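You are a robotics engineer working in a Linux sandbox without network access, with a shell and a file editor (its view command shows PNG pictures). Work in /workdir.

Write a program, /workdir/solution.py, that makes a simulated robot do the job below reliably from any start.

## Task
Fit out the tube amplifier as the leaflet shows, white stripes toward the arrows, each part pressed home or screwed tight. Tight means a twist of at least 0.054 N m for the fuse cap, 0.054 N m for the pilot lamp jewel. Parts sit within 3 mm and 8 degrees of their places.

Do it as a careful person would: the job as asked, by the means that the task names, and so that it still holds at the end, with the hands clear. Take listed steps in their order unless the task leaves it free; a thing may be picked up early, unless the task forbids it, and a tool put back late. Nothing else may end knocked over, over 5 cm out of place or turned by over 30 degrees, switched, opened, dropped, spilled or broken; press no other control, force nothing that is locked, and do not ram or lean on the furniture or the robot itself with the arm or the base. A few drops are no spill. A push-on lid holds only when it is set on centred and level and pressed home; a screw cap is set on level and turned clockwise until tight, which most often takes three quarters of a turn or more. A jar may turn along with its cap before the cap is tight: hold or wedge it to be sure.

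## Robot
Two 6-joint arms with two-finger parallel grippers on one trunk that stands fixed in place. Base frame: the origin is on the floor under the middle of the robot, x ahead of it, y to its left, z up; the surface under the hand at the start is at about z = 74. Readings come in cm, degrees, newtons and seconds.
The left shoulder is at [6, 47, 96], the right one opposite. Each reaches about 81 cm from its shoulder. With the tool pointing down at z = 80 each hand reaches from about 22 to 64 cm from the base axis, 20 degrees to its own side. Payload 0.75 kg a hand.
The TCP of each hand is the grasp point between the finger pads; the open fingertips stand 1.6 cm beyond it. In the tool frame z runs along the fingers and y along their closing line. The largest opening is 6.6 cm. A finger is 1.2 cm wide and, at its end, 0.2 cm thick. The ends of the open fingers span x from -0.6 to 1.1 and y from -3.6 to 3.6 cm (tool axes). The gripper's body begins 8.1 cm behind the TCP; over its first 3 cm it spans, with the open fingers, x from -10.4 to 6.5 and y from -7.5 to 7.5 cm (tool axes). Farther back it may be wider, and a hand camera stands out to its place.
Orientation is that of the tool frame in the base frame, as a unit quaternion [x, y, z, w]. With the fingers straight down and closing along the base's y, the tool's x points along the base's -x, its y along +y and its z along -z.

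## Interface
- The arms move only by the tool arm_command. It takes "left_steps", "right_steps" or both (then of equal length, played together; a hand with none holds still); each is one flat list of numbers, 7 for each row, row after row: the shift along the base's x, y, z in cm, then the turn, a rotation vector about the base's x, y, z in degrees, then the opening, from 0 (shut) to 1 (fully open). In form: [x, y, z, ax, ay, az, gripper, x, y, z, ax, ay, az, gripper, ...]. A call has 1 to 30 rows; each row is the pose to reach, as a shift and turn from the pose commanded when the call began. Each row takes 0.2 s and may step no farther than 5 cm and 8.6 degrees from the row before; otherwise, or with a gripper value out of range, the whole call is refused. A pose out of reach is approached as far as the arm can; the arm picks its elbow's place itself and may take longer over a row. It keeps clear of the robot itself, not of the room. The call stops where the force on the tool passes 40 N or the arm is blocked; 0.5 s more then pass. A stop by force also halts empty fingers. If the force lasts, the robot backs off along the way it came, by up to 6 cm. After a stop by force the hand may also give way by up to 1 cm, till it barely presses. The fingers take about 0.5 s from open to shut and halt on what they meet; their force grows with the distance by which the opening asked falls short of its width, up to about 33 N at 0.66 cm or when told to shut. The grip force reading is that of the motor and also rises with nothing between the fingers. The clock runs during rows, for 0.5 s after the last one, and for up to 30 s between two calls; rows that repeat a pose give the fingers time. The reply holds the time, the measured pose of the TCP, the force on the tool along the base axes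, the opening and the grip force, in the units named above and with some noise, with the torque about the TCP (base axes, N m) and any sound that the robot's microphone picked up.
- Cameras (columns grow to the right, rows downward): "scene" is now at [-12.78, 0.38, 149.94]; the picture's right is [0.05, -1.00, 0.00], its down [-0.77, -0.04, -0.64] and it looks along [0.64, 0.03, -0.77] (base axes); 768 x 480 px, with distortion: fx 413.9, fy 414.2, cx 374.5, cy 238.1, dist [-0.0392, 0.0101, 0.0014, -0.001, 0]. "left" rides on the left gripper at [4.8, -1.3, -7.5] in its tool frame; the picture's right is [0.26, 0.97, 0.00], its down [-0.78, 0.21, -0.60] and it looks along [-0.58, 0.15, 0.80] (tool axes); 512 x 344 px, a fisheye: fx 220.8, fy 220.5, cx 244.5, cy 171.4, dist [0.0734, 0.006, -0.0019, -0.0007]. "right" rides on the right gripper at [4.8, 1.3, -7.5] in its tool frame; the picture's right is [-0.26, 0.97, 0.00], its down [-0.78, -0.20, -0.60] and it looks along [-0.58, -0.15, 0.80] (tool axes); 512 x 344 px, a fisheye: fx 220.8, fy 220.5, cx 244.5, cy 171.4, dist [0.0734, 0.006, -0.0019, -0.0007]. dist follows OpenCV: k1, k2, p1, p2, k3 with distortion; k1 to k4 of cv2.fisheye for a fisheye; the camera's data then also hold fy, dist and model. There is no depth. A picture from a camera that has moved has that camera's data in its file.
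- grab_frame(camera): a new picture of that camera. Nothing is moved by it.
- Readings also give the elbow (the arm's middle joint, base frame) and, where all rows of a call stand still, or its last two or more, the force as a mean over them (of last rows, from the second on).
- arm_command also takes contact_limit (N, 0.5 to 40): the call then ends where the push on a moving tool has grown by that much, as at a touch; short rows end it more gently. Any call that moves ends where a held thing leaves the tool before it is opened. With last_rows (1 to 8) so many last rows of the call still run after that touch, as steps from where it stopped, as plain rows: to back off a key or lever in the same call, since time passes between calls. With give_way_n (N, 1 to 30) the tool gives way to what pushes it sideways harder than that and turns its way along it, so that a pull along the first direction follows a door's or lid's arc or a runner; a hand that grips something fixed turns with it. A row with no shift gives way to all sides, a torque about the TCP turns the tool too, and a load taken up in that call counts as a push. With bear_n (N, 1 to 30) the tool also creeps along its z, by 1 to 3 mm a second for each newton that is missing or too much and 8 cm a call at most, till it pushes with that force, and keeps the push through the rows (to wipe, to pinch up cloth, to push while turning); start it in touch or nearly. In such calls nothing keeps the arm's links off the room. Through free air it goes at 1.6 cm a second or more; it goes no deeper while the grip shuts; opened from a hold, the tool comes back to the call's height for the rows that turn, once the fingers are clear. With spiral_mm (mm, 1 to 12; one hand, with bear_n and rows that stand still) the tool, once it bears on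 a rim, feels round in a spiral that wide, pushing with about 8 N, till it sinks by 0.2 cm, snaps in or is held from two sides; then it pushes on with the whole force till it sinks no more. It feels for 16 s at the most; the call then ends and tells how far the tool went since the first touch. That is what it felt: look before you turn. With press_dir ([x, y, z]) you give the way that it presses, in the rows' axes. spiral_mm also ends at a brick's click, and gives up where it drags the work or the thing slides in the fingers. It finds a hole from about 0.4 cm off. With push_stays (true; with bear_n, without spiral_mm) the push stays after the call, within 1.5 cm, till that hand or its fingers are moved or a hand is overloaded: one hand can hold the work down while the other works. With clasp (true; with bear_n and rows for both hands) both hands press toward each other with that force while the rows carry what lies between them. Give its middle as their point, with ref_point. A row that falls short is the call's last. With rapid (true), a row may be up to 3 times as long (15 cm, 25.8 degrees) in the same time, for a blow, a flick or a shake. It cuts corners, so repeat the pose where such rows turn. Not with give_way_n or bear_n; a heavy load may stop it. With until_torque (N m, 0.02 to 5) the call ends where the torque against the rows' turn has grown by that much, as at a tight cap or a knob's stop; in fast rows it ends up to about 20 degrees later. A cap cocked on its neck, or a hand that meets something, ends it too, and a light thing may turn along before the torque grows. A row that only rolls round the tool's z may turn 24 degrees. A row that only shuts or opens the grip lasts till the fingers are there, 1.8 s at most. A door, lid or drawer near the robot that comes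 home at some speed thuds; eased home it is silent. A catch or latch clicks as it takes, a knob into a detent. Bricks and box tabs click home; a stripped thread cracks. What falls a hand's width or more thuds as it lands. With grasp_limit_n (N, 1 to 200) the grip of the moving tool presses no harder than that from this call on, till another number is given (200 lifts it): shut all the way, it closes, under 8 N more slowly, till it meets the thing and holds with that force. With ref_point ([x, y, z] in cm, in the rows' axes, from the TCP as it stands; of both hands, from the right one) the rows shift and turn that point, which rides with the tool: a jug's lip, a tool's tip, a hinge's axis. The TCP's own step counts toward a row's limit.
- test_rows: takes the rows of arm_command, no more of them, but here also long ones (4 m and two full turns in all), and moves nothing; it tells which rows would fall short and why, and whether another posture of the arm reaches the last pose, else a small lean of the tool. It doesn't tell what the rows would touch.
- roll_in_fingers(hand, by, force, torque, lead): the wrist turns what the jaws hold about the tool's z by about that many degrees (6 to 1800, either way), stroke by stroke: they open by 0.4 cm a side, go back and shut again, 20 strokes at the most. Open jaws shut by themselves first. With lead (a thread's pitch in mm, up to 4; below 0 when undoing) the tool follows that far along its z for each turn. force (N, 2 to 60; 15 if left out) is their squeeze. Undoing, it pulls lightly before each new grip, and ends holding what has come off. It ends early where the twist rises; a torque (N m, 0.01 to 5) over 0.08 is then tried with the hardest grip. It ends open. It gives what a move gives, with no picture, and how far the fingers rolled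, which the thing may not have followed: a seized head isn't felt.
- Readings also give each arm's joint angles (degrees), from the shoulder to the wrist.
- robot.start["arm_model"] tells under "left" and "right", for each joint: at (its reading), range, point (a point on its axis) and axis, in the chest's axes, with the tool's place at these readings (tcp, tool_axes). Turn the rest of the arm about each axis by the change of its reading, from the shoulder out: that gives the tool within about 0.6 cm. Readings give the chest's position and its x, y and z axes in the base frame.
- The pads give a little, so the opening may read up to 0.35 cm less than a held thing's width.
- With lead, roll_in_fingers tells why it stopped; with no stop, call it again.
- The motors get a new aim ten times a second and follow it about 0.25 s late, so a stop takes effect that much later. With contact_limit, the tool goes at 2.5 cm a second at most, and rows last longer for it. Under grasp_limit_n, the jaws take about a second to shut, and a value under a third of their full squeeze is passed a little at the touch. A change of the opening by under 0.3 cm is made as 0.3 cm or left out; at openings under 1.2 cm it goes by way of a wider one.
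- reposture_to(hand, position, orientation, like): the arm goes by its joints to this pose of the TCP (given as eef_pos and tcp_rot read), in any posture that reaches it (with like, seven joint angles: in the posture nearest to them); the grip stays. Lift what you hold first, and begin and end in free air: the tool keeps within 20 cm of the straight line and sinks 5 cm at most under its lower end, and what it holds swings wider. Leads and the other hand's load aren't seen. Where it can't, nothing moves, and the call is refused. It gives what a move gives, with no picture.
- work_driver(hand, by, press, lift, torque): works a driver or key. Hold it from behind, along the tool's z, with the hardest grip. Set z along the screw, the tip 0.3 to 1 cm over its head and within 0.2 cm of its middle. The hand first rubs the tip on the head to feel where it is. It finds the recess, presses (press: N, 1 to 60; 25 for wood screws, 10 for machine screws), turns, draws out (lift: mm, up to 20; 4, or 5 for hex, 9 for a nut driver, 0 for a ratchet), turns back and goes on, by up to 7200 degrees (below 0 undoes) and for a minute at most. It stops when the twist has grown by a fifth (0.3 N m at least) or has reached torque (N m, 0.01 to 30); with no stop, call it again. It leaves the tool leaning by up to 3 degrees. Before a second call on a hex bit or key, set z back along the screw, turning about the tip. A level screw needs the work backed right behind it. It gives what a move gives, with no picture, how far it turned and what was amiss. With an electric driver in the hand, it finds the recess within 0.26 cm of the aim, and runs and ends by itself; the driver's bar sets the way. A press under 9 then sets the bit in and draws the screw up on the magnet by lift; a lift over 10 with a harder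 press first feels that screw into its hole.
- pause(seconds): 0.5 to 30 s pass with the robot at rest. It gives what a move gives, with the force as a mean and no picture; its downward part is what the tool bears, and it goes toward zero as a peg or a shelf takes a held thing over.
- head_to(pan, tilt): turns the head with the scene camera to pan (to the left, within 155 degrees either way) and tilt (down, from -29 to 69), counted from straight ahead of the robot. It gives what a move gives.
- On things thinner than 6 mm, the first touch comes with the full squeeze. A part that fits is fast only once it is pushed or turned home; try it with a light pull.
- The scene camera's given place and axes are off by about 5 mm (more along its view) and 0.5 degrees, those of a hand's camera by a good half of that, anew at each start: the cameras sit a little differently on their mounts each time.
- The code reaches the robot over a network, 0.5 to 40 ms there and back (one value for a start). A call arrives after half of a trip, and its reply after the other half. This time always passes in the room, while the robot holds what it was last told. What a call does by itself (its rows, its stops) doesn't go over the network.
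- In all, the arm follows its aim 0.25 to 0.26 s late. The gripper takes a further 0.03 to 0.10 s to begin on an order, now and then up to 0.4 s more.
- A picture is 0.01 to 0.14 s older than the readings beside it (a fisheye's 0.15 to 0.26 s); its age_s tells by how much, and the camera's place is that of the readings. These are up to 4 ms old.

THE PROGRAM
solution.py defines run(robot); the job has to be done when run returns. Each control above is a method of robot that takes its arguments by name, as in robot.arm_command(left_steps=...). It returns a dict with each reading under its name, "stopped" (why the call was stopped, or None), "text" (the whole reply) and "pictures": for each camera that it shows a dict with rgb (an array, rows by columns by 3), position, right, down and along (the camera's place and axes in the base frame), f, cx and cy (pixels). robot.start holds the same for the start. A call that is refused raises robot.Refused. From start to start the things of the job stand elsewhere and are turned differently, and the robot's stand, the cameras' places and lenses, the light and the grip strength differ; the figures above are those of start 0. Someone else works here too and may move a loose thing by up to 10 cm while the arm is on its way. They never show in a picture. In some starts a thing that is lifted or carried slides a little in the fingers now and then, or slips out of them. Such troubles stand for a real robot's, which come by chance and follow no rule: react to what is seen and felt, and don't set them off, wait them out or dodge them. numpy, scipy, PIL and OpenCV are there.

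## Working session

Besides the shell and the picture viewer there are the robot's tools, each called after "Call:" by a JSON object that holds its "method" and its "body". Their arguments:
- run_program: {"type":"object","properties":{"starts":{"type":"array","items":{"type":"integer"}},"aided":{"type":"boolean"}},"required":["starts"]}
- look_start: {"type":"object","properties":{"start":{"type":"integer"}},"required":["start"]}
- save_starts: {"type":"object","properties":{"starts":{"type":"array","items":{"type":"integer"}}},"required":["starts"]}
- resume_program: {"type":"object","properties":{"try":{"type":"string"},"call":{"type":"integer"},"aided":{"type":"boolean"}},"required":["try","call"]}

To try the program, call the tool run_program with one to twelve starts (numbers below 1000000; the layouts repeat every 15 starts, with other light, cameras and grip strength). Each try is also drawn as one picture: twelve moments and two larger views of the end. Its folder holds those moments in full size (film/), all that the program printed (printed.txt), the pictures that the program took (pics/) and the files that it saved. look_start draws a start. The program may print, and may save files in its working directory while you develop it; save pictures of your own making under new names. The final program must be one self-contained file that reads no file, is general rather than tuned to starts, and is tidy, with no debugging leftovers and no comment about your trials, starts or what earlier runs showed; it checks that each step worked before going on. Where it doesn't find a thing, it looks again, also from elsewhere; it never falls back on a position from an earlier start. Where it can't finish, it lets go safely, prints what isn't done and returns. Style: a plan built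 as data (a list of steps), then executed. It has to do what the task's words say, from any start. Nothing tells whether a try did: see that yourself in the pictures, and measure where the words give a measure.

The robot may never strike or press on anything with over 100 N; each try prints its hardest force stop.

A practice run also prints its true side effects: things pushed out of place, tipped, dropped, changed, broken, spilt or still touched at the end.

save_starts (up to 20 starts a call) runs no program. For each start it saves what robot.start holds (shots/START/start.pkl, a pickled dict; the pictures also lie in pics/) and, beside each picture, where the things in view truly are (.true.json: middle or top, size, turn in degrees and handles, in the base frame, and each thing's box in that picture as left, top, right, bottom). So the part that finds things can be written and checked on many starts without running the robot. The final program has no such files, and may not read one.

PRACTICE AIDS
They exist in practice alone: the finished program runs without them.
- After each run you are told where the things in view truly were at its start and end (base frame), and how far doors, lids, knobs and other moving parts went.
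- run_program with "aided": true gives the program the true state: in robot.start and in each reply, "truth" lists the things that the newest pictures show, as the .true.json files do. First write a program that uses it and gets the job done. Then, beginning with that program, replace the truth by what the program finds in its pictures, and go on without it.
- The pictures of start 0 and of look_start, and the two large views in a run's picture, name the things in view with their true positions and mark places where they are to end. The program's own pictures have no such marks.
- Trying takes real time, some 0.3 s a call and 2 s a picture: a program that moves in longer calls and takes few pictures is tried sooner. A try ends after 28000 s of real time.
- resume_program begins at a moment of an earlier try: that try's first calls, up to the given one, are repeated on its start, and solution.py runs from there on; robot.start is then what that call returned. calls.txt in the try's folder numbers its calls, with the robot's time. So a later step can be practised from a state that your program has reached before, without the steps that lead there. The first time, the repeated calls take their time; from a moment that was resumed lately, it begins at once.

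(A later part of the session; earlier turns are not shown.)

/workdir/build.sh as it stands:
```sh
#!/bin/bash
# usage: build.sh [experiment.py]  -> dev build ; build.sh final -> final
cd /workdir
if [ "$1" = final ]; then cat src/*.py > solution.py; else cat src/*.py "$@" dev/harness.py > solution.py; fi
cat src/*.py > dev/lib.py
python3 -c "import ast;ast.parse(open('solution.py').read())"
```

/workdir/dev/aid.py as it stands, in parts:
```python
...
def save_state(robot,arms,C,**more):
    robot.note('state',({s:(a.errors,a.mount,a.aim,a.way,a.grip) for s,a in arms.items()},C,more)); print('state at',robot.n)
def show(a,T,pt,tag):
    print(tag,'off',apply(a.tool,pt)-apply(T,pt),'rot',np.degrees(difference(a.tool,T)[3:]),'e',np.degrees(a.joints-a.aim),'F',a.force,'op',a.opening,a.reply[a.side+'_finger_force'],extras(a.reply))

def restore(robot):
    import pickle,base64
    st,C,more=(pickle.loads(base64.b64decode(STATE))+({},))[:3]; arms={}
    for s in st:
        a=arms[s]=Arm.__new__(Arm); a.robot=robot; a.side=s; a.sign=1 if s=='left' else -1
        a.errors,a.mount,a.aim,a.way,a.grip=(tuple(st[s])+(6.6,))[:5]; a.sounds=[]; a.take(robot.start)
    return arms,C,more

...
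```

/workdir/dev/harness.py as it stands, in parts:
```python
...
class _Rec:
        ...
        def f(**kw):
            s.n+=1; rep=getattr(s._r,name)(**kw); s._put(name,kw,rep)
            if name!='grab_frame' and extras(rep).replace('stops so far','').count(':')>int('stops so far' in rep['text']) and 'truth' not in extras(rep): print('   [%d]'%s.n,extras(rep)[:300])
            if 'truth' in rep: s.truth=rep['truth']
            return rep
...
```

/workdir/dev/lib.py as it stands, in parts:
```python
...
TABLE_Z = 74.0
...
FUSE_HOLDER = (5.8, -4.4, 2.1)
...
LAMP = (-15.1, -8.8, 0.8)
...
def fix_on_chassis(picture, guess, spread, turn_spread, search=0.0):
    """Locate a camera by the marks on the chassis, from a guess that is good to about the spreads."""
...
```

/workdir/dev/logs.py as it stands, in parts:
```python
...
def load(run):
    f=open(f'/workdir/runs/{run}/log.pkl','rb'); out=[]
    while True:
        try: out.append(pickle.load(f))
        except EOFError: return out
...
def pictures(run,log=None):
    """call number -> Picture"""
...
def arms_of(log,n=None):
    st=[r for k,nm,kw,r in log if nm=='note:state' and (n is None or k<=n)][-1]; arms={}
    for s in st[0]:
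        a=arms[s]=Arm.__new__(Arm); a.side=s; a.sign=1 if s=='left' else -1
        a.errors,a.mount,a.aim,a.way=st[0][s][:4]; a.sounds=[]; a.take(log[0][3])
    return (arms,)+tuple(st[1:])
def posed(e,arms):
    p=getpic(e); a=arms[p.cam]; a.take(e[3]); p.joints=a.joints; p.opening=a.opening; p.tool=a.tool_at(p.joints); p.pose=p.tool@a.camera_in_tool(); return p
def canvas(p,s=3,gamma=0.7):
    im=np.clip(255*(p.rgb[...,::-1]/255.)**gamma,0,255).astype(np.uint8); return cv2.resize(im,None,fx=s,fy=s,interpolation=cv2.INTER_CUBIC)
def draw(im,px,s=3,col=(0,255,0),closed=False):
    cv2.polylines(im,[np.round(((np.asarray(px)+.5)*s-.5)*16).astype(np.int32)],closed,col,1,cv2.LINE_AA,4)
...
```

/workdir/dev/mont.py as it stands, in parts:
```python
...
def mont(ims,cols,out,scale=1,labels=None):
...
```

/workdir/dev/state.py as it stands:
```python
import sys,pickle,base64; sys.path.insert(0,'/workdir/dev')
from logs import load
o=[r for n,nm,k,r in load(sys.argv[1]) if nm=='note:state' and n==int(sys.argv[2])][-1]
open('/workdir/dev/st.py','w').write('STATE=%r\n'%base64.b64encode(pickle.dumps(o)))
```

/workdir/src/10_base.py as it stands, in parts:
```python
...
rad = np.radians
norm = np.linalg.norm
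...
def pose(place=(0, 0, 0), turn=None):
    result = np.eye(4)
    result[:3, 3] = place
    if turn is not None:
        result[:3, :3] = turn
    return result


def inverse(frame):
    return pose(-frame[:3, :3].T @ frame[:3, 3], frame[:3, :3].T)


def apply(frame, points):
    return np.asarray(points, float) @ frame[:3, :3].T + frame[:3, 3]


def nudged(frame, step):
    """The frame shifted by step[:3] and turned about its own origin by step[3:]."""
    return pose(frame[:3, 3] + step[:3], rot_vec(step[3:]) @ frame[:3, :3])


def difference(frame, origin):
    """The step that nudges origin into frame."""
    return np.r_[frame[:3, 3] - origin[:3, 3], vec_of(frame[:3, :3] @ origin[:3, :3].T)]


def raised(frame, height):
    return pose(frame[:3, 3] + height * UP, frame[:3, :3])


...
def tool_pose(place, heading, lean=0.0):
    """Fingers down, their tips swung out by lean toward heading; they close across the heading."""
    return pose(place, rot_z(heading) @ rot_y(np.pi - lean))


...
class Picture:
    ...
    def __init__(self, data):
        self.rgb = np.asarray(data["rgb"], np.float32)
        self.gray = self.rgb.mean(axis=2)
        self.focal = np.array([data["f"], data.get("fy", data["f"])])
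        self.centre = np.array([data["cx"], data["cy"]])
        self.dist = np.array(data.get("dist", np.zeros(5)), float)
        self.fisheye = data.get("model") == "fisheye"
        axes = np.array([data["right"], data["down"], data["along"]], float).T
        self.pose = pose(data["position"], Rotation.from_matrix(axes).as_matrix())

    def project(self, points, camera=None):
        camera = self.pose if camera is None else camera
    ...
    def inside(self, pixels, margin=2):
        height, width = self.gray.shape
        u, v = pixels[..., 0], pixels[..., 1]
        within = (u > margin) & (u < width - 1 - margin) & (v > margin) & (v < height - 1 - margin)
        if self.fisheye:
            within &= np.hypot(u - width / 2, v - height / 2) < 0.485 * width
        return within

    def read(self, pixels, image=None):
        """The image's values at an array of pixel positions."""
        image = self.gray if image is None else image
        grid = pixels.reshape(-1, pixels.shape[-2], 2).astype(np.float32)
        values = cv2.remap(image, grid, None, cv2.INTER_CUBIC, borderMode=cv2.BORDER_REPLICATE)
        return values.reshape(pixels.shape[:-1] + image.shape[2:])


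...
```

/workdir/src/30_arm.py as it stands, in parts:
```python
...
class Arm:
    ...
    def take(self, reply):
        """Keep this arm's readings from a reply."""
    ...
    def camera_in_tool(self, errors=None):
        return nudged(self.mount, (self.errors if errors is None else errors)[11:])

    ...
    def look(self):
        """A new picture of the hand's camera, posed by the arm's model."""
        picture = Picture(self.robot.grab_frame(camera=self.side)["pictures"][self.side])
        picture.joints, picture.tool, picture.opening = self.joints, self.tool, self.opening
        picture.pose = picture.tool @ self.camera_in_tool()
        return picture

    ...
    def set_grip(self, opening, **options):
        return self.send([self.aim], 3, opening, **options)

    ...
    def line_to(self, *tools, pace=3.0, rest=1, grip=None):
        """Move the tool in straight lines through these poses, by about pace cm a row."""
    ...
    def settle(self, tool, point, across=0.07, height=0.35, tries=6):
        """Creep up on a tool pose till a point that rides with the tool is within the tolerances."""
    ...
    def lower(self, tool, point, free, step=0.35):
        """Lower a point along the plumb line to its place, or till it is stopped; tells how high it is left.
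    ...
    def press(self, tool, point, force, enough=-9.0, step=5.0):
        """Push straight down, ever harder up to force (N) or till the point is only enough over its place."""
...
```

View /workdir/v/a.png

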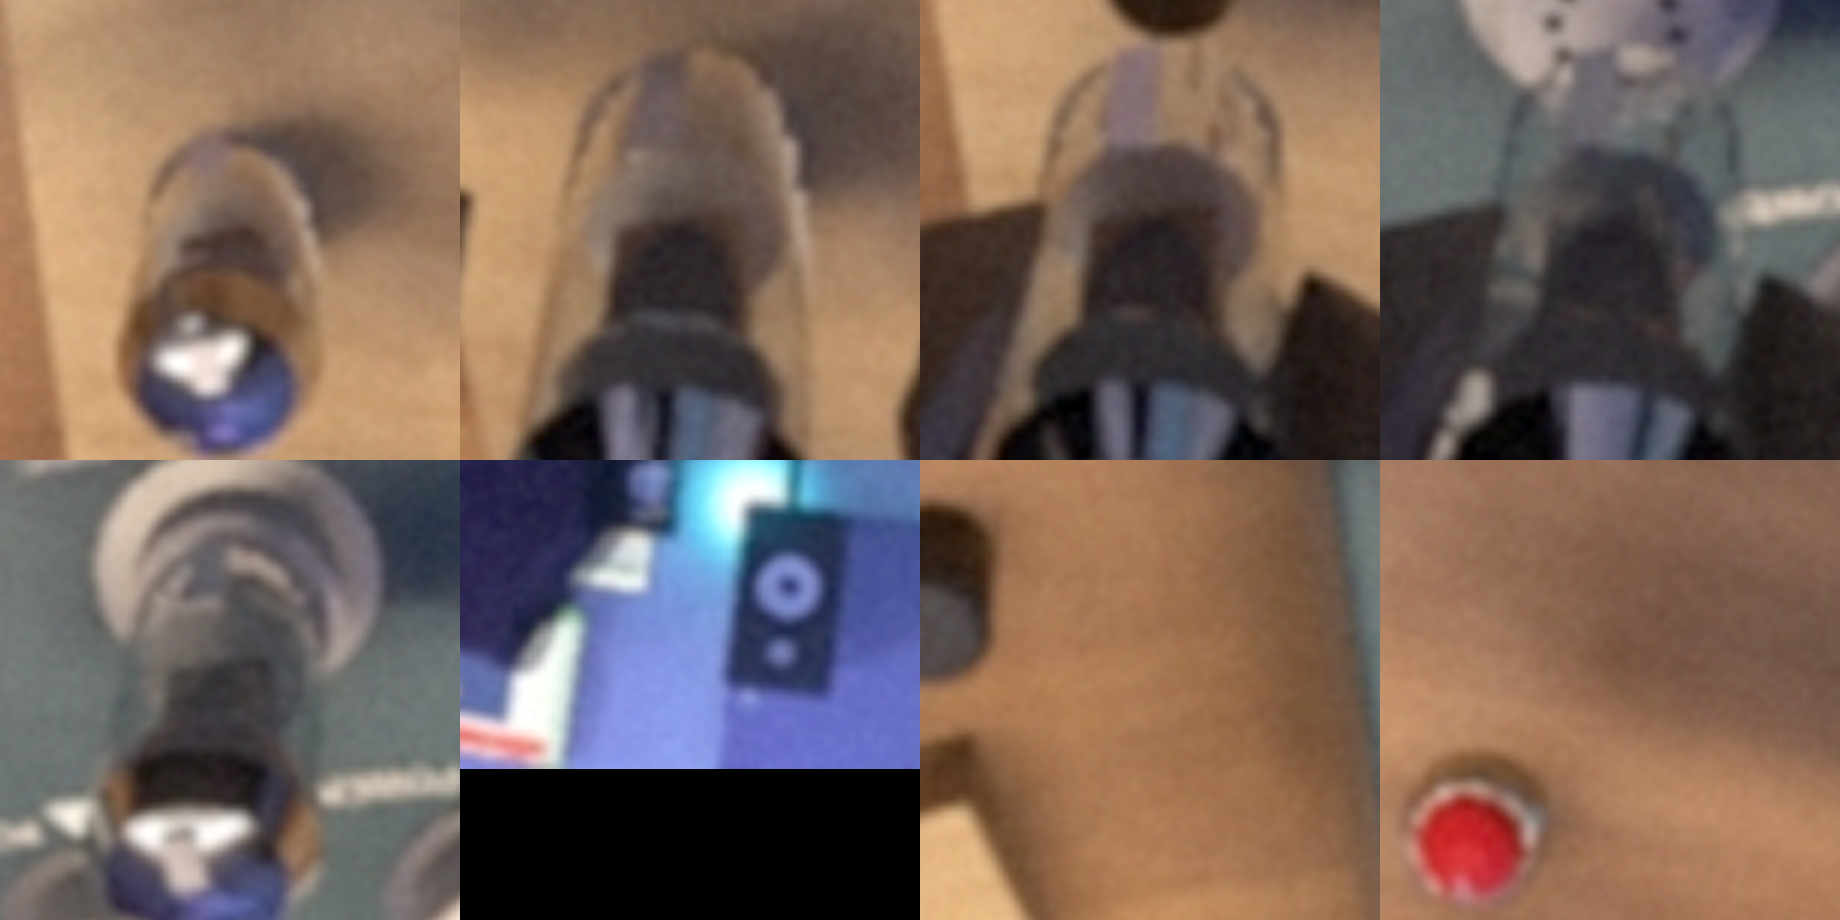

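```bash
cd /workdir && cat > src/25_parts.py <<'E'
# ---------------------------------------------------------------- the parts
# A part's frame lies at its foot, z along its axis; its stripe faces -y.

@dataclass(eq=False)
class Kind:
    """A kind of part. hull lists the (radius, height) corners of its outline, from the foot up.

    rings are the circles (radius, height) that show as edges, solids the outlines that hide them.
    """
    name: str
    hull: list
    rings: list
    solids: list = None
    stand: float = TABLE_Z

    @property
    def height(self):
        return self.hull[-1][1]

    @property
    def radius(self):
        return max(radius for radius, _ in self.hull)


def within(outline, points, margin=0.0):
    """Which points lie inside the body of revolution with this outline."""
    radii, heights = np.array(outline).T
    radius = np.interp(points[..., 2], heights + 1e-6 * np.arange(len(heights)), radii, left=-9, right=-9)
    return np.hypot(points[..., 0], points[..., 1]) < radius + margin


def edges_of(kind, eye, length=0.55):
    """Short pieces of a part's edges as seen from eye (in the part's frame): an array of 4 points each."""
    bearing, away = np.arctan2(eye[1], eye[0]), np.hypot(eye[0], eye[1])
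    inner = (np.arange(4) + 0.5) / 4
    pieces = []
    for radius, height in kind.rings:
        count = max(6, 2 * round(np.pi * radius / length))
        angle = bearing + 2 * np.pi * (np.arange(count)[:, None] + inner) / count
        pieces += list(np.stack([radius * np.cos(angle), radius * np.sin(angle), height + 0 * angle], -1))
    for (r0, z0), (r1, z1) in zip(kind.hull, kind.hull[1:]):
        cosine = (r0 + (r1 - r0) / (z1 - z0) * (eye[2] - z0)) / away if z1 - z0 > 0.2 else 1
        if abs(cosine) < 0.95:
            count = max(1, round((z1 - z0) / (1.5 * length)))
            share = (np.arange(count)[:, None] + inner) / count
            radius, height = r0 + share * (r1 - r0), z0 + share * (z1 - z0)
            for angle in bearing + np.arccos(cosine) * np.array([-1, 1]):
                pieces += list(np.stack([radius * np.cos(angle), radius * np.sin(angle), height], -1))
    pieces = np.array(pieces)
    ends = pieces[:, [0, 3]]
    sight = (eye - ends) / norm(eye - ends, axis=-1, keepdims=True)
    rays = ends[:, :, None] + sight[:, :, None] * (0.1 * np.arange(1, 13) ** 1.7)[:, None]
    hidden = np.any([within(solid, rays, -0.03) for solid in kind.solids or [kind.hull]], axis=(0, 2, 3))
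    return pieces[~hidden]


def finger_points(opening):
    """Points round each of the two fingers, in the tool frame."""
    sections = [(1.5, -0.2, 0.9, 0.0, 0.2), (0.0, -0.8, 1.2, 0.1, 1.0), (-2.0, -1.6, 1.7, 0.3, 1.7),
                (-4.0, -2.4, 2.1, 0.55, 2.4), (-5.7, -3.0, 2.5, 0.75, 2.8)]
    one = np.array([(x, opening / 2 + y, z) for z, x0, x1, y0, y1 in sections for x in (x0, x1) for y in (y0, y1)])
    return one, one * [1, -1, 1]


def behind_fingers(picture, points, tool, opening):
    """Which points may be hidden by the fingers of a hand."""
    pixels, hidden = picture.project(points), np.zeros(points.shape[:-1], bool)
    for finger in finger_points(opening):
        corners = apply(tool, finger)
        mask = np.zeros(picture.gray.shape, np.uint8)
        shape = cv2.convexHull(np.clip(picture.project(corners), -2000, 2000).round().astype(np.int32))
        cv2.fillConvexPoly(mask, shape, 1)
        cv2.polylines(mask, [shape], True, 1, 3)
        columns, rows = np.clip(np.round(pixels), 0, np.array(mask.shape[::-1]) - 1).astype(int).T
        nearest = norm(corners - picture.pose[:3, 3], axis=1).min()
        hidden |= (mask[rows, columns].T > 0) & (norm(points - picture.pose[:3, 3], axis=-1) > nearest)
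    return hidden


EDGE_STEP = 0.5


def edge_evidence(picture, pieces, reach):
    """For pieces of edge: the normals in the picture, and how likely an edge is at each offset along them."""
    pixels = picture.project(pieces)
    along = pixels[:, -1] - pixels[:, 0]
    normals = along[:, ::-1] * [1, -1] / (norm(along, axis=1, keepdims=True) + 1e-9)
    offsets = EDGE_STEP * np.arange(-round(reach / EDGE_STEP) - 3, round(reach / EDGE_STEP) + 4)
    colours = picture.read(pixels[:, :, None] + normals[:, None, None] * offsets[:, None], picture.rgb).mean(axis=1)
    slope = norm(colours[:, 4:] - colours[:, :-4], axis=2)
    before, here, after = slope[:, :-2], slope[:, 1:-1], slope[:, 2:]
    peak = (here > before) & (here >= after)
    place = offsets[3:-3] + EDGE_STEP * np.where(peak, (before - after) / (2 * (before - 2 * here + after) - 1e-6), 0)
    strength = np.where(peak, here ** 2 / (here ** 2 + 14.0 ** 2), 0)
    return normals, place, strength


def fit_part(kind, guess, pictures, freedom, rounds=3):
    """Fit a part's edges to pictures. freedom lists the steps (6 numbers each) by which the guess may be off.

    Returns the pose, how well the edges fit (0 to 1), and the covariance of the steps' sizes.
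    """
    freedom, amounts = np.array(freedom, float), np.zeros(len(freedom))
    random = np.random.default_rng(0)
    for stage in range(rounds):
        frame, shifts, places, strengths = nudged(guess, amounts @ freedom), [], [], []
        for picture in pictures:
            local = edges_of(kind, apply(inverse(frame), picture.pose[:3, 3]))
            pieces = apply(frame, local)
            seen = picture.inside(picture.project(pieces), 3) & (pieces[..., 2] > picture.floor)
            for tool, opening in picture.hands:
                seen &= ~behind_fingers(picture, pieces, tool, opening)
            local, pieces = local[seen.all(axis=1)], pieces[seen.all(axis=1)]
            if len(pieces) >= 4:
                middles = local.mean(axis=1)
                moves = np.array([picture.project(apply(nudged(frame, 0.01 * step), middles))
                                  - picture.project(apply(frame, middles)) for step in freedom]) / 0.01
                reach = 2.5 * norm(moves, axis=(0, 2)).max() + 2 if stage == 0 else 3
                normals, place, strength = edge_evidence(picture, pieces, min(reach, 40))
                shifts.append(np.sum(moves * normals, axis=2).T)
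                places.append(place), strengths.append(strength)
        if not shifts:
            return guess, 0.0, np.eye(len(freedom))
        width = max(place.shape[1] for place in places)
        place, strength = (np.vstack([np.pad(a, ((0, 0), (0, width - a.shape[1]))) for a in arrays])
                           for arrays in (places, strengths))
        shift, change = np.vstack(shifts), np.zeros(len(freedom))
        if stage == 0:
            change = best_of_many(shift, place, strength, random)
        for blur in (1.0, 0.8, 0.6, 0.6):
            misses = place - (shift @ change)[:, None]
            shares = strength * np.exp(-0.5 * (misses / blur) ** 2)
            weights = shares.sum(axis=1) / (shares.sum(axis=1) + 0.15) / 0.6 ** 2
            pull = np.sum(shares * misses, axis=1) / (shares.sum(axis=1) + 1e-9)
            information = (shift.T * weights) @ shift + np.eye(len(freedom))
            change += np.linalg.solve(information, shift.T @ (weights * pull) - amounts - change)
        amounts += change
    return nudged(guess, amounts @ freedom), shares.max(axis=1).mean(), np.linalg.inv(information)


def best_of_many(shift, place, strength, random):
    """The sizes of the steps at which most edge pieces meet an edge, by ever finer random search."""
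    offsets = np.arange(-45, 45.1, EDGE_STEP)
    trials, scatter = np.zeros((1, shift.shape[1])), np.eye(shift.shape[1]) * 1.2
    order = np.argsort(-strength, axis=1)[:, :16]
    place, strength = np.take_along_axis(place, order, 1), np.take_along_axis(strength, order, 1)
    coarse = max(1.0, 0.2 * np.median(norm(shift, axis=1)))
    for blur in np.geomspace(coarse, 0.7, 4):
        likely = np.max(strength[..., None] * np.exp(-0.5 * ((place[..., None] - offsets) / blur) ** 2), axis=1)
        trials = np.vstack([trials, trials[random.integers(len(trials), size=2500)]
                            + random.normal(size=(2500, len(scatter))) @ scatter.T])
        index = np.clip(np.round((trials @ shift.T - offsets[0]) / EDGE_STEP), 0, len(offsets) - 1).astype(int)
        scores = likely[np.arange(len(shift)), index].sum(axis=1) - 0.4 * np.sum(trials ** 2, axis=1)
        trials = trials[np.argsort(-scores)[:40]]
        scatter = np.linalg.cholesky(np.linalg.inv(shift.T @ shift / len(shift) / (0.5 * blur) ** 2
                                                   + 6 * np.eye(len(scatter))))
    return trials[0]


def level_freedom(spread):
    return spread * np.eye(6)[:2]


E
python3 - <<'E'
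import re
s=open('/workdir/src/10_base.py').read()
s=s.replace("""        self.pose = pose(data["position"], Rotation.from_matrix(axes).as_matrix())
""","""        self.pose = pose(data["position"], Rotation.from_matrix(axes).as_matrix())
        self.hands, self.floor = [], 0.0
""")
s=s.replace('''    def read(self, pixels''','''    def ray(self, pixel):
        """The direction in which a pixel looks."""
        if self.fisheye:
            bent = (np.asarray(pixel) - self.centre) / self.focal
            angles = np.linspace(0, 1.5, 300)
            angle = np.interp(norm(bent), angles * np.polyval([*self.dist[3::-1], 1], angles ** 2), angles)
            return self.pose[:3, :3] @ np.r_[np.sin(angle) * bent / norm(bent), np.cos(angle)]
        flat = cv2.undistortPoints((np.array([[pixel]], float) - self.centre) / self.focal, np.eye(3), self.dist)
        return self.pose[:3, :3] @ np.r_[flat.ravel(), 1] / norm(np.r_[flat.ravel(), 1])

    def point_at(self, pixel, height):
        """The point at this height that a pixel shows."""
        ray = self.ray(pixel)
        return self.pose[:3, 3] + ray * (height - self.pose[2, 3]) / ray[2]

    def read(self, pixels''')
open('/workdir/src/10_base.py','w').write(s)
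s=open('/workdir/dev/logs.py').read()
s=s.replace("p.pose=p.tool@a.camera_in_tool(); return p","p.pose=p.tool@a.camera_in_tool(); p.hands=[(p.tool,p.opening)]; return p")
s+='''
def crop(im,p,pt,half,s):
    u,v=p.project(np.array(pt,float)); u=int(np.clip(u*s,0,im.shape[1]));v=int(np.clip(v*s,0,im.shape[0])); im=cv2.copyMakeBorder(im,half,half,half,half,0); return im[v:v+2*half,u:u+2*half].copy()
def overlay(p,kind,F,s=5,half=200,gamma=0.75,both=False):
    im=canvas(p,s,gamma); raw=im.copy(); pcs=apply(F,edges_of(kind,apply(inverse(F),p.pose[:3,3])))
    hid=np.zeros(len(pcs),bool)
    for t,o in p.hands: hid|=behind_fingers(p,pcs,t,o).any(axis=1)
    for c,h in zip(pcs,hid): draw(im,p.project(c[1:3]),s,(0,0,255) if h else (0,255,0))
    c=apply(F,[0,0,kind.height/2])
    return np.hstack([crop(raw,p,c,half,s),crop(im,p,c,half,s)]) if both else crop(im,p,c,half,s)
'''
open('/workdir/dev/logs.py','w').write(s)
E
./build.sh dev/aid.py dev/e10.py; python3 - <<'E'
import sys; sys.path.insert(0,'dev')
from logs import *
import time
log=load('017_start4'); P=pictures('017_start4',log); arms,C,_=arms_of(log)
ims=[]
ps=[posed(P[k],arms) for k in (238,240)]
g=pose([*ps[0].point_at((229,146),75.2)[:2],74]); print(g[:3,3])
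best=[]
for r in np.arange(.7,1.05,.05):
  for h in np.arange(2.0,2.8,.1):
    K=Kind('cap',[(r,0),(r,h)],[(r,0),(r,h)]); F,sc,cov=fit_part(K,g,ps,level_freedom(.3)); best.append((sc,r,h,F,K))
best.sort(key=lambda b:-b[0]); print([np.round(b[:3],2) for b in best[:5]],best[0][3][:3,3]); ims+=[overlay(p,best[0][4],best[0][3],8,160,both=True) for p in ps]
ps=[posed(P[k],arms) for k in (243,245)]
g=pose([*ps[0].point_at((219,109),75)[:2],74]); print(g[:3,3]); best=[]
for r in np.arange(.7,1.0,.05):
  for h in np.arange(.6,1.3,.1):
    K=Kind('j',[(r,0),(r,h),(.68,h),(.6,h+.35),(.35,h+.6),(0,h+.7)],[(r,0),(r,h),(.68,h)]); F,sc,cov=fit_part(K,g,ps,level_freedom(.3)); best.append((sc,r,h,F,K))
best.sort(key=lambda b:-b[0]); print([np.round(b[:3],2) for b in best[:5]],best[0][3][:3,3]); ims+=[overlay(p,best[0][4],best[0][3],8,160,both=True) for p in ps]
t=time.time(); fit_part(K,g,ps,level_freedom(.3)); print(time.time()-t)
mont(ims,2,'v/a.png')
E
grep -n "" runs/017_start4/calls.txt | tail -3
```

```text
[ 47.17 -27.    74.  ]
[array([0.71, 1.  , 2.3 ]), array([0.67, 1.  , 2.2 ]), array([0.66, 1.  , 2.4 ]), array([0.63, 0.95, 2.4 ]), array([0.6 , 0.95, 2.5 ])] [ 47.15 -27.02  74.  ]
[39.47 40.55 74.  ]
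[array([0.54, 0.75, 1.1 ]), array([0.54, 0.75, 0.9 ]), array([0.53, 0.75, 1.  ]), array([0.53, 0.75, 1.2 ]), array([0.52, 0.7 , 1.  ])] [39.64 40.53 74.  ]
0.017980098724365234
244:244 309.9 s arm_command
245:245 310.0 s grab_frame
246:246 312.5 s arm_command
```

View /workdir/v/a.png

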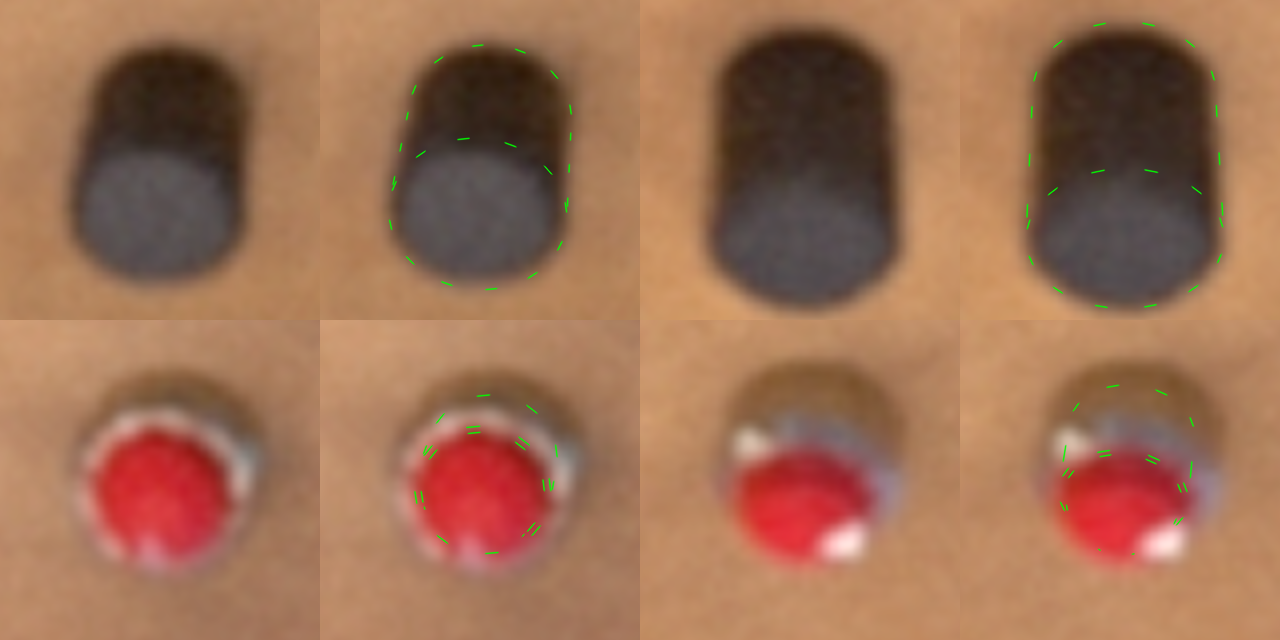

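```bash
cd /workdir
cat > dev/e12.py <<'E'
def run(robot):
    arms,C,_=restore(robot); L=arms['left']; R=arms['right']
    for a,xy,zt,spot,zc,depth,hd in ((R,[47.15,-27.02],76.1,FUSE_HOLDER,83.0,2.6,35),(L,[39.6,40.5],75.9,LAMP,81.0,1.5,-30)):
        o=[0.1,0,0]; G=tool_pose([*xy,zt],rad(hd*.5))@pose(-np.array(o)); pt=np.array([0.1,0,zt-74])
        a.line_to(raised(G,14),grip=4.0); a.line_to(raised(G,4)); a.look()
        a.line_to(raised(G,1.2),pace=.7); a.settle(raised(G,1),pt); a.lower(G,pt,0,0.5); a.settle(G,pt,height=.12); a.look()
        a.set_grip(0); a.set_grip(0); show(a,G,pt,' closed')
        held=inverse(a.tool)@pose([*xy,74]); pt=held[:3,3]
        a.line_to(raised(a.tool,3),pace=0.7); a.look(); a.line_to(raised(G,20))
        s=apply(C,spot); T=tool_pose([s[0],s[1],zc+pt[2]],rad(hd))@pose([-pt[0],-pt[1],0])
        a.line_to(raised(T,9),raised(T,2.5)); a.line_to(raised(T,1.3),pace=.5,rest=2); a.settle(raised(T,1.0),pt); a.look()
        T=raised(T,-depth); h=a.lower(T,pt,0); a.look(); show(a,T,pt,'  lowered'); print(apply(a.tool,pt))
        hs=a.press(T,pt,10); print(np.array(hs)); a.look(); save_state(robot,arms,C,T=T,pt=pt)
        for k in range(2):
            rep=robot.roll_in_fingers(hand=a.side,by=540,force=15,torque=0.08,lead=1.0); a.take(rep); print(rep['text']); print(apply(a.tool,pt)); a.look()
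        a.aim=a.joints.copy(); a.grip=4; a.set_grip(4); a.line_to(raised(a.tool,4),pace=1); a.look(); a.line_to(raised(a.tool,8)); a.line_to(tool_pose([28,a.sign*36,104],0))
E
python3 dev/state.py 017_start4 246; ./build.sh dev/aid.py dev/st.py dev/e12.py
```

```text
(no output)
```

Call:
{"method": "resume_program", "body": {"try": "017_start4", "call": 246, "aided": true}}

```text
start 4: the program ran to its end; ended at 479 s after 49 calls; force stops 0; side effects: none; picture: runs/018_start4/film.png
truly, at the start (base frame, cm): amplifier chassis middle [49.8, -2.7, 80.1], turned -89.0 degrees; glass fuse middle [53.6, -32.9, 76.0], turned -83.0 degrees; power tube middle [66.0, 39.0, 80.2], turned -87.0 degrees; power tube middle [64.2, 32.8, 80.2], turned -142.0 degrees; power tube middle [62.4, 26.7, 80.2], turned -107.0 degrees; power tube middle [60.3, 40.7, 80.2], turned -52.0 degrees; rectifier tube middle [59.6, -35.6, 81.0], turned -108.0 degrees; plug-in capacitor middle [58.8, -28.9, 79.2], turned -53.0 degrees; plug-in capacitor middle [60.3, -41.8, 79.2], turned -133.0 degrees; preamp tube middle [58.5, 34.5, 78.3], turned -127.0 degrees; tube shield middle [39.7, 23.9, 77.1], turned -105.0 degrees; control knob middle [29.2, -13.6, 75.0], turned -65.0 degrees; preamp tube middle [56.7, 28.4, 78.3], turned -67.0 degrees; tube shield middle [34.6, 15.3, 77.1], turned -114.0 degrees; control knob middle [38.7, -25.6, 75.0], turned -102.0 degrees; preamp tube middle [51.3, 30.0, 78.3], turned -97.0 degrees
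truly, at the end (base frame, cm): amplifier chassis middle [49.8, -2.7, 80.1], turned -89.0 degrees; glass fuse middle [45.3, -8.7, 81.2], turned -111.0 degrees; power tube middle [66.1, 39.0, 80.2], turned -87.0 degrees; power tube middle [64.2, 32.9, 80.2], turned -142.0 degrees; power tube middle [62.4, 26.7, 80.2], turned -107.0 degrees; power tube middle [50.3, 11.8, 85.3], turned -87.0 degrees; rectifier tube middle [59.6, -35.6, 81.0], turned -109.0 degrees; plug-in capacitor middle [58.9, -28.8, 79.2], turned -54.0 degrees; preamp tube middle [58.5, 34.6, 78.3], turned -127.0 degrees; tube shield middle [45.0, 8.7, 82.8], turned -104.0 degrees; control knob middle [29.2, -13.6, 75.0], turned -65.0 degrees; preamp tube middle [56.6, 28.4, 78.3], turned -67.0 degrees; tube shield middle [34.6, 15.3, 77.1], turned -114.0 degrees; control knob middle [38.7, -25.6, 75.0], turned -102.0 degrees; preamp tube middle [45.0, 8.7, 82.7], turned -89.0 degrees; tube shield middle [32.2, 26.9, 77.1], turned -117.0 degrees
r
clock: 428.5
left_eef_pos: [27.2, 35.74, 104.04]
left_tcp_rot: [-0.027, 0.999, -0.022, -0.025]
left_wrist_force: [-0.5, 0.7, 0.2]
left_mean force: [-0.21, 0.15, 0.04]
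left_moment: [0.01, 0.02, -0.02]
left_opening: 6.6
left_finger_force: 0.1
left_joint angles: [25.0, -21.5, 0.0, 115.6, 3.6, 87.4, 27.8]
left_elbow: [1.1, 49.29, 126.11]
right_eef_pos: [45.1, -7.36, 81.5]
right_tcp_rot: [0.903, 0.427, 0.011, -0.039]
right_wrist_force: [-2.9, 3.2, 7.5]
right_mean force: [-6.19, -0.89, 7.5]
right_moment: [-0.33, 0.05, 0.29]
right_opening: 6.53
right_finger_force: 0.0
right_joint angles: [44.0, 48.6, 0.0, 60.8, 4.1, 67.9, 171.9]
right_elbow: [25.01, -28.61, 111.39]
chest position: [-0.02, 0.02, 95.99]
chest axes: [[1.0, 0.0, 0.0002], [0.0, 1.0, -0.0001], [-0.0002, 0.0001, 1.0]]
head pan, tilt: [-3.2, 51.0]
fingers rolled: 150.0
strokes: 4
stopped: the twist at the wrist rose to the torque asked for
[45.7  -7.15 78.88]
   [47] fingers rolled: 1.0 | strokes: 3 | stopped: the arm has no room for the strokes
clock: 477.6
left_eef_pos: [27.21, 35.74, 104.03]
left_tcp_rot: [-0.027, 0.999, -0.022, -0.025]
left_wrist_force: [0.0, 0.5, 0.0]
left_mean force: [0.04, 0.07, -0.13]
left_moment: [0.01, 0.02, 0.0]
left_opening: 6.6
left_finger_force: 0.0
left_joint angles: [25.0, -21.5, 0.0, 115.6, 3.6, 87.4, 27.9]
left_elbow: [1.1, 49.29, 126.11]
right_eef_pos: [45.8, -8.24, 81.99]
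right_tcp_rot: [0.906, 0.421, 0.002, -0.033]
right_wrist_force: [-3.6, -1.3, 1.3]
right_mean force: [-3.15, -2.21, -0.08]
right_moment: [0.04, -0.11, 0.21]
right_opening: 1.84
right_finger_force: 12.0
right_joint angles: [43.0, 48.9, 0.0, 59.2, 3.7, 70.5, 171.9]
right_elbow: [25.39, -28.89, 111.3]
chest position: [-0.01, 0.01, 95.99]
chest axes: [[1.0, 0.0, 0.0], [0.0, 1.0, 0.0], [0.0, 0.0, 1.0]]
head pan, tilt: [-3.2, 51.0]
fingers rolled: 1.0
strokes: 3
stopped: the arm has no room for the strokes
[46.38 -8.08 79.36]
Traceback (most recent call last):
  File "solution.py", line 813, in run
    try: _run(r)
         ~~~~^^^
  File "solution.py", line 786, in run
    a.aim=a.joints.copy(); a.grip=4; a.set_grip(4); a.line_to(raised(a.tool,4),pace=1); a.look(); a.line_to(raised(a.tool,8)); a.line_to(tool_pose([28,a.sign*36,104],0))
                                                    ~~~~~~~~~^^^^^^^^^^^^^^^^^^^^^^^^^
  File "solution.py", line 600, in line_to
    raise Trouble(f"the {self.side} arm can't reach there")
<run_path>.Trouble: the right arm can't reach there
real time 138, cpu 1, calls 49
```

```bash
cd /workdir && grep -v -E "^(left_|chest|head|right_(joint|elbow|tcp|wrist|mean|finger|opening))" runs/018_start4/printed.txt | cut -c1-250 | head -40; python3 - <<'E'
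import sys; sys.path.insert(0,'dev')
from logs import *
log=load('018_start4'); P=pictures('018_start4',log); arms,C,_=arms_of(log)
ks=[k for k in P if not isinstance(k,tuple)]; print(ks)
ims=[canvas(posed(P[k],arms),3)[200:760,480:1040] for k in ks]
mont(ims,4,'v/a.png',0.85,ks)
E
```

```text
 closed off [0.22 0.04 0.36] rot [-0.28 -0.79 -0.03] e [ 0.11  2.77 -0.05 -0.07  0.11  0.06] F [7.3 3.3 0.9] op 1.86 33.2 
  lowered off [0.06 0.09 1.35] rot [ 2.34 -1.66 -0.2 ] e [ 0.09  1.93 -0.11  0.04  0.07  0.32] F [17.4 16.1  2.3] op 1.86 32.8 
[45.67 -8.8  81.75]
[1.35 1.34 1.33]
state at 44
   [45] fingers rolled: 150.0 | strokes: 4 | stopped: the twist at the wrist rose to the torque asked for
clock: 428.5
right_eef_pos: [45.1, -7.36, 81.5]
right_moment: [-0.33, 0.05, 0.29]
fingers rolled: 150.0
strokes: 4
stopped: the twist at the wrist rose to the torque asked for
[45.7  -7.15 78.88]
   [47] fingers rolled: 1.0 | strokes: 3 | stopped: the arm has no room for the strokes
clock: 477.6
right_eef_pos: [45.8, -8.24, 81.99]
right_moment: [0.04, -0.11, 0.21]
fingers rolled: 1.0
strokes: 3
stopped: the arm has no room for the strokes
[46.38 -8.08 79.36]
Traceback (most recent call last):
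  File "solution.py", line 813, in run
    try: _run(r)
         ~~~~^^^
  File "solution.py", line 786, in run
    a.aim=a.joints.copy(); a.grip=4; a.set_grip(4); a.line_to(raised(a.tool,4),pace=1); a.look(); a.line_to(raised(a.tool,8)); a.line_to(tool_pose([28,a.sign*36,104],0))
                                                    ~~~~~~~~~^^^^^^^^^^^^^^^^^^^^^^^^^
  File "solution.py", line 600, in line_to
    raise Trouble(f"the {self.side} arm can't reach there")
<run_path>.Trouble: the right arm can't reach there
real time 138, cpu 1, calls 49
[3, 16, 20, 29, 40, 44, 46, 48]
```

View /workdir/v/a.png

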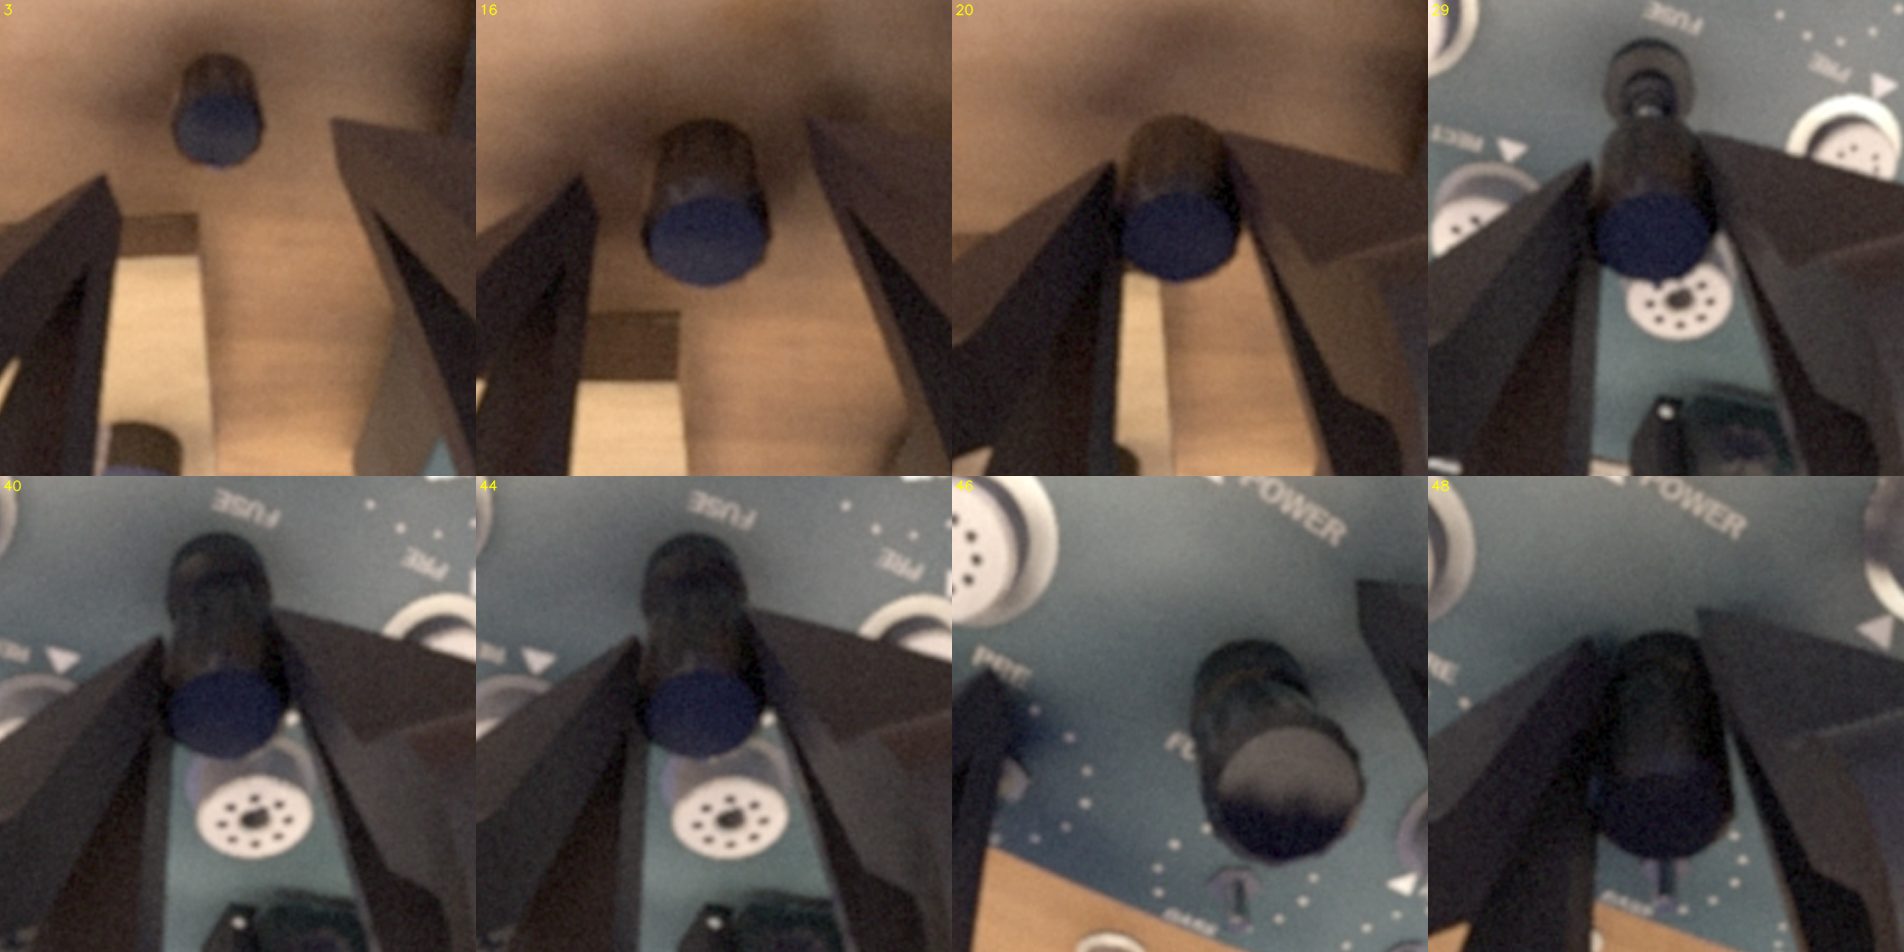

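```bash
cd /workdir && python3 - <<'E'
import sys; sys.path.insert(0,'dev')
from logs import *
log=load('018_start4'); P=pictures('018_start4',log); arms,C,more=arms_of(log)
pt=more['pt']; ims=[]
res=[]
for r in np.arange(.9,1.03,.025):
  for h in np.arange(2.1,2.6,.1):
    K=Kind('cap',[(r,0),(r,h)],[(r,0),(r,h)]); ps=[posed(P[k],arms) for k in (3,16)]
    F,sc,cov=fit_part(K,pose([47.15,-27.02,74]),ps,level_freedom(.2)); res.append((sc,r,h,F[:3,3]))
res.sort(key=lambda b:-b[0]); print([(np.round(b[:3],3),b[3]) for b in res[:4]])
r,h=res[0][1:3]; K=Kind('cap',[(r,0),(r,h)],[(r,0),(r,h)])
H=Kind('holder',[(1.1,0),(1.1,1.0),(.65,1.0),(.65,2.1),(.3,2.1),(.3,3.2)],[(1.1,0),(1.1,1),(.65,1),(.65,2.1)])
for k in (20,29,40,44):
    p=posed(P[k],arms); f=fix_on_chassis(p,inverse(C)@p.pose,0.15,rad(0.3))
    if f: print('fix',f.marks,difference(C@f.camera,p.pose)*[1,1,1,57,57,57]); q=C@f.camera
    g=pose(apply(p.tool,pt)); F,sc,cov=fit_part(K,g,[p],np.diag([.1,.1,.1,.02,.02,0])[:5])
    print(k,'in tool',apply(inverse(p.tool),F[:3,3]),pt,'score',sc,'sd',np.sqrt(np.diag(cov))*[.1,.1,.1,1.1,1.1],'tilt',np.degrees(F[:2,2]))
    if f:
        F=q@inverse(p.pose)@F; p.hands=[(q@inverse(p.pose)@p.tool,p.opening)]; p.pose=q; print('   foot in chassis',apply(inverse(C),F[:3,3])-FUSE_HOLDER)
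    ims.append(overlay(p,K,F,8,260,0.5))
    if f: ims.append(overlay(p,H,C@pose([5.8,-4.4,0]),8,260,0.5))
mont(ims,4,'v/a.png',.9)
E
```

```text
[(array([0.5 , 0.97, 2.4 ]), array([ 47.2 , -26.93,  74.  ])), (array([0.5, 1. , 2.4]), array([ 47.2 , -26.94,  74.  ])), (array([0.49, 1.  , 2.3 ]), array([ 47.24, -26.93,  74.  ])), (array([0.49, 1.02, 2.3 ]), array([ 47.24, -26.95,  74.  ]))]
20 in tool [0.13 0.02 2.36] [0.32 0.03 2.46] score 0.6337132414315179 sd [0.04 0.02 0.06 0.89 0.69] tilt [0.83 0.4 ]
fix 28 [ 0.05  0.03 -0.04 -0.15  0.15 -0.  ]
29 in tool [0.13 0.   2.3 ] [0.32 0.03 2.46] score 0.6198035437740776 sd [0.04 0.02 0.06 0.85 0.84] tilt [-0.11  0.2 ]
   foot in chassis [-0.14  0.22  2.29]
fix 30 [ 0.02 -0.02 -0.04 -0.03  0.08 -0.  ]
40 in tool [ 0.22 -0.04  2.32] [0.32 0.03 2.46] score 0.4018214510813063 sd [0.05 0.03 0.06 0.87 0.76] tilt [ 0.38 -0.34]
   foot in chassis [-0.06  0.2   0.13]
fix 30 [ 0.06 -0.04 -0.05 -0.03  0.14  0.01]
44 in tool [ 0.21 -0.02  2.33] [0.32 0.03 2.46] score 0.374867939926707 sd [0.05 0.03 0.06 0.88 0.81] tilt [ 0.05 -0.36]
   foot in chassis [-0.08  0.17  0.11]
```

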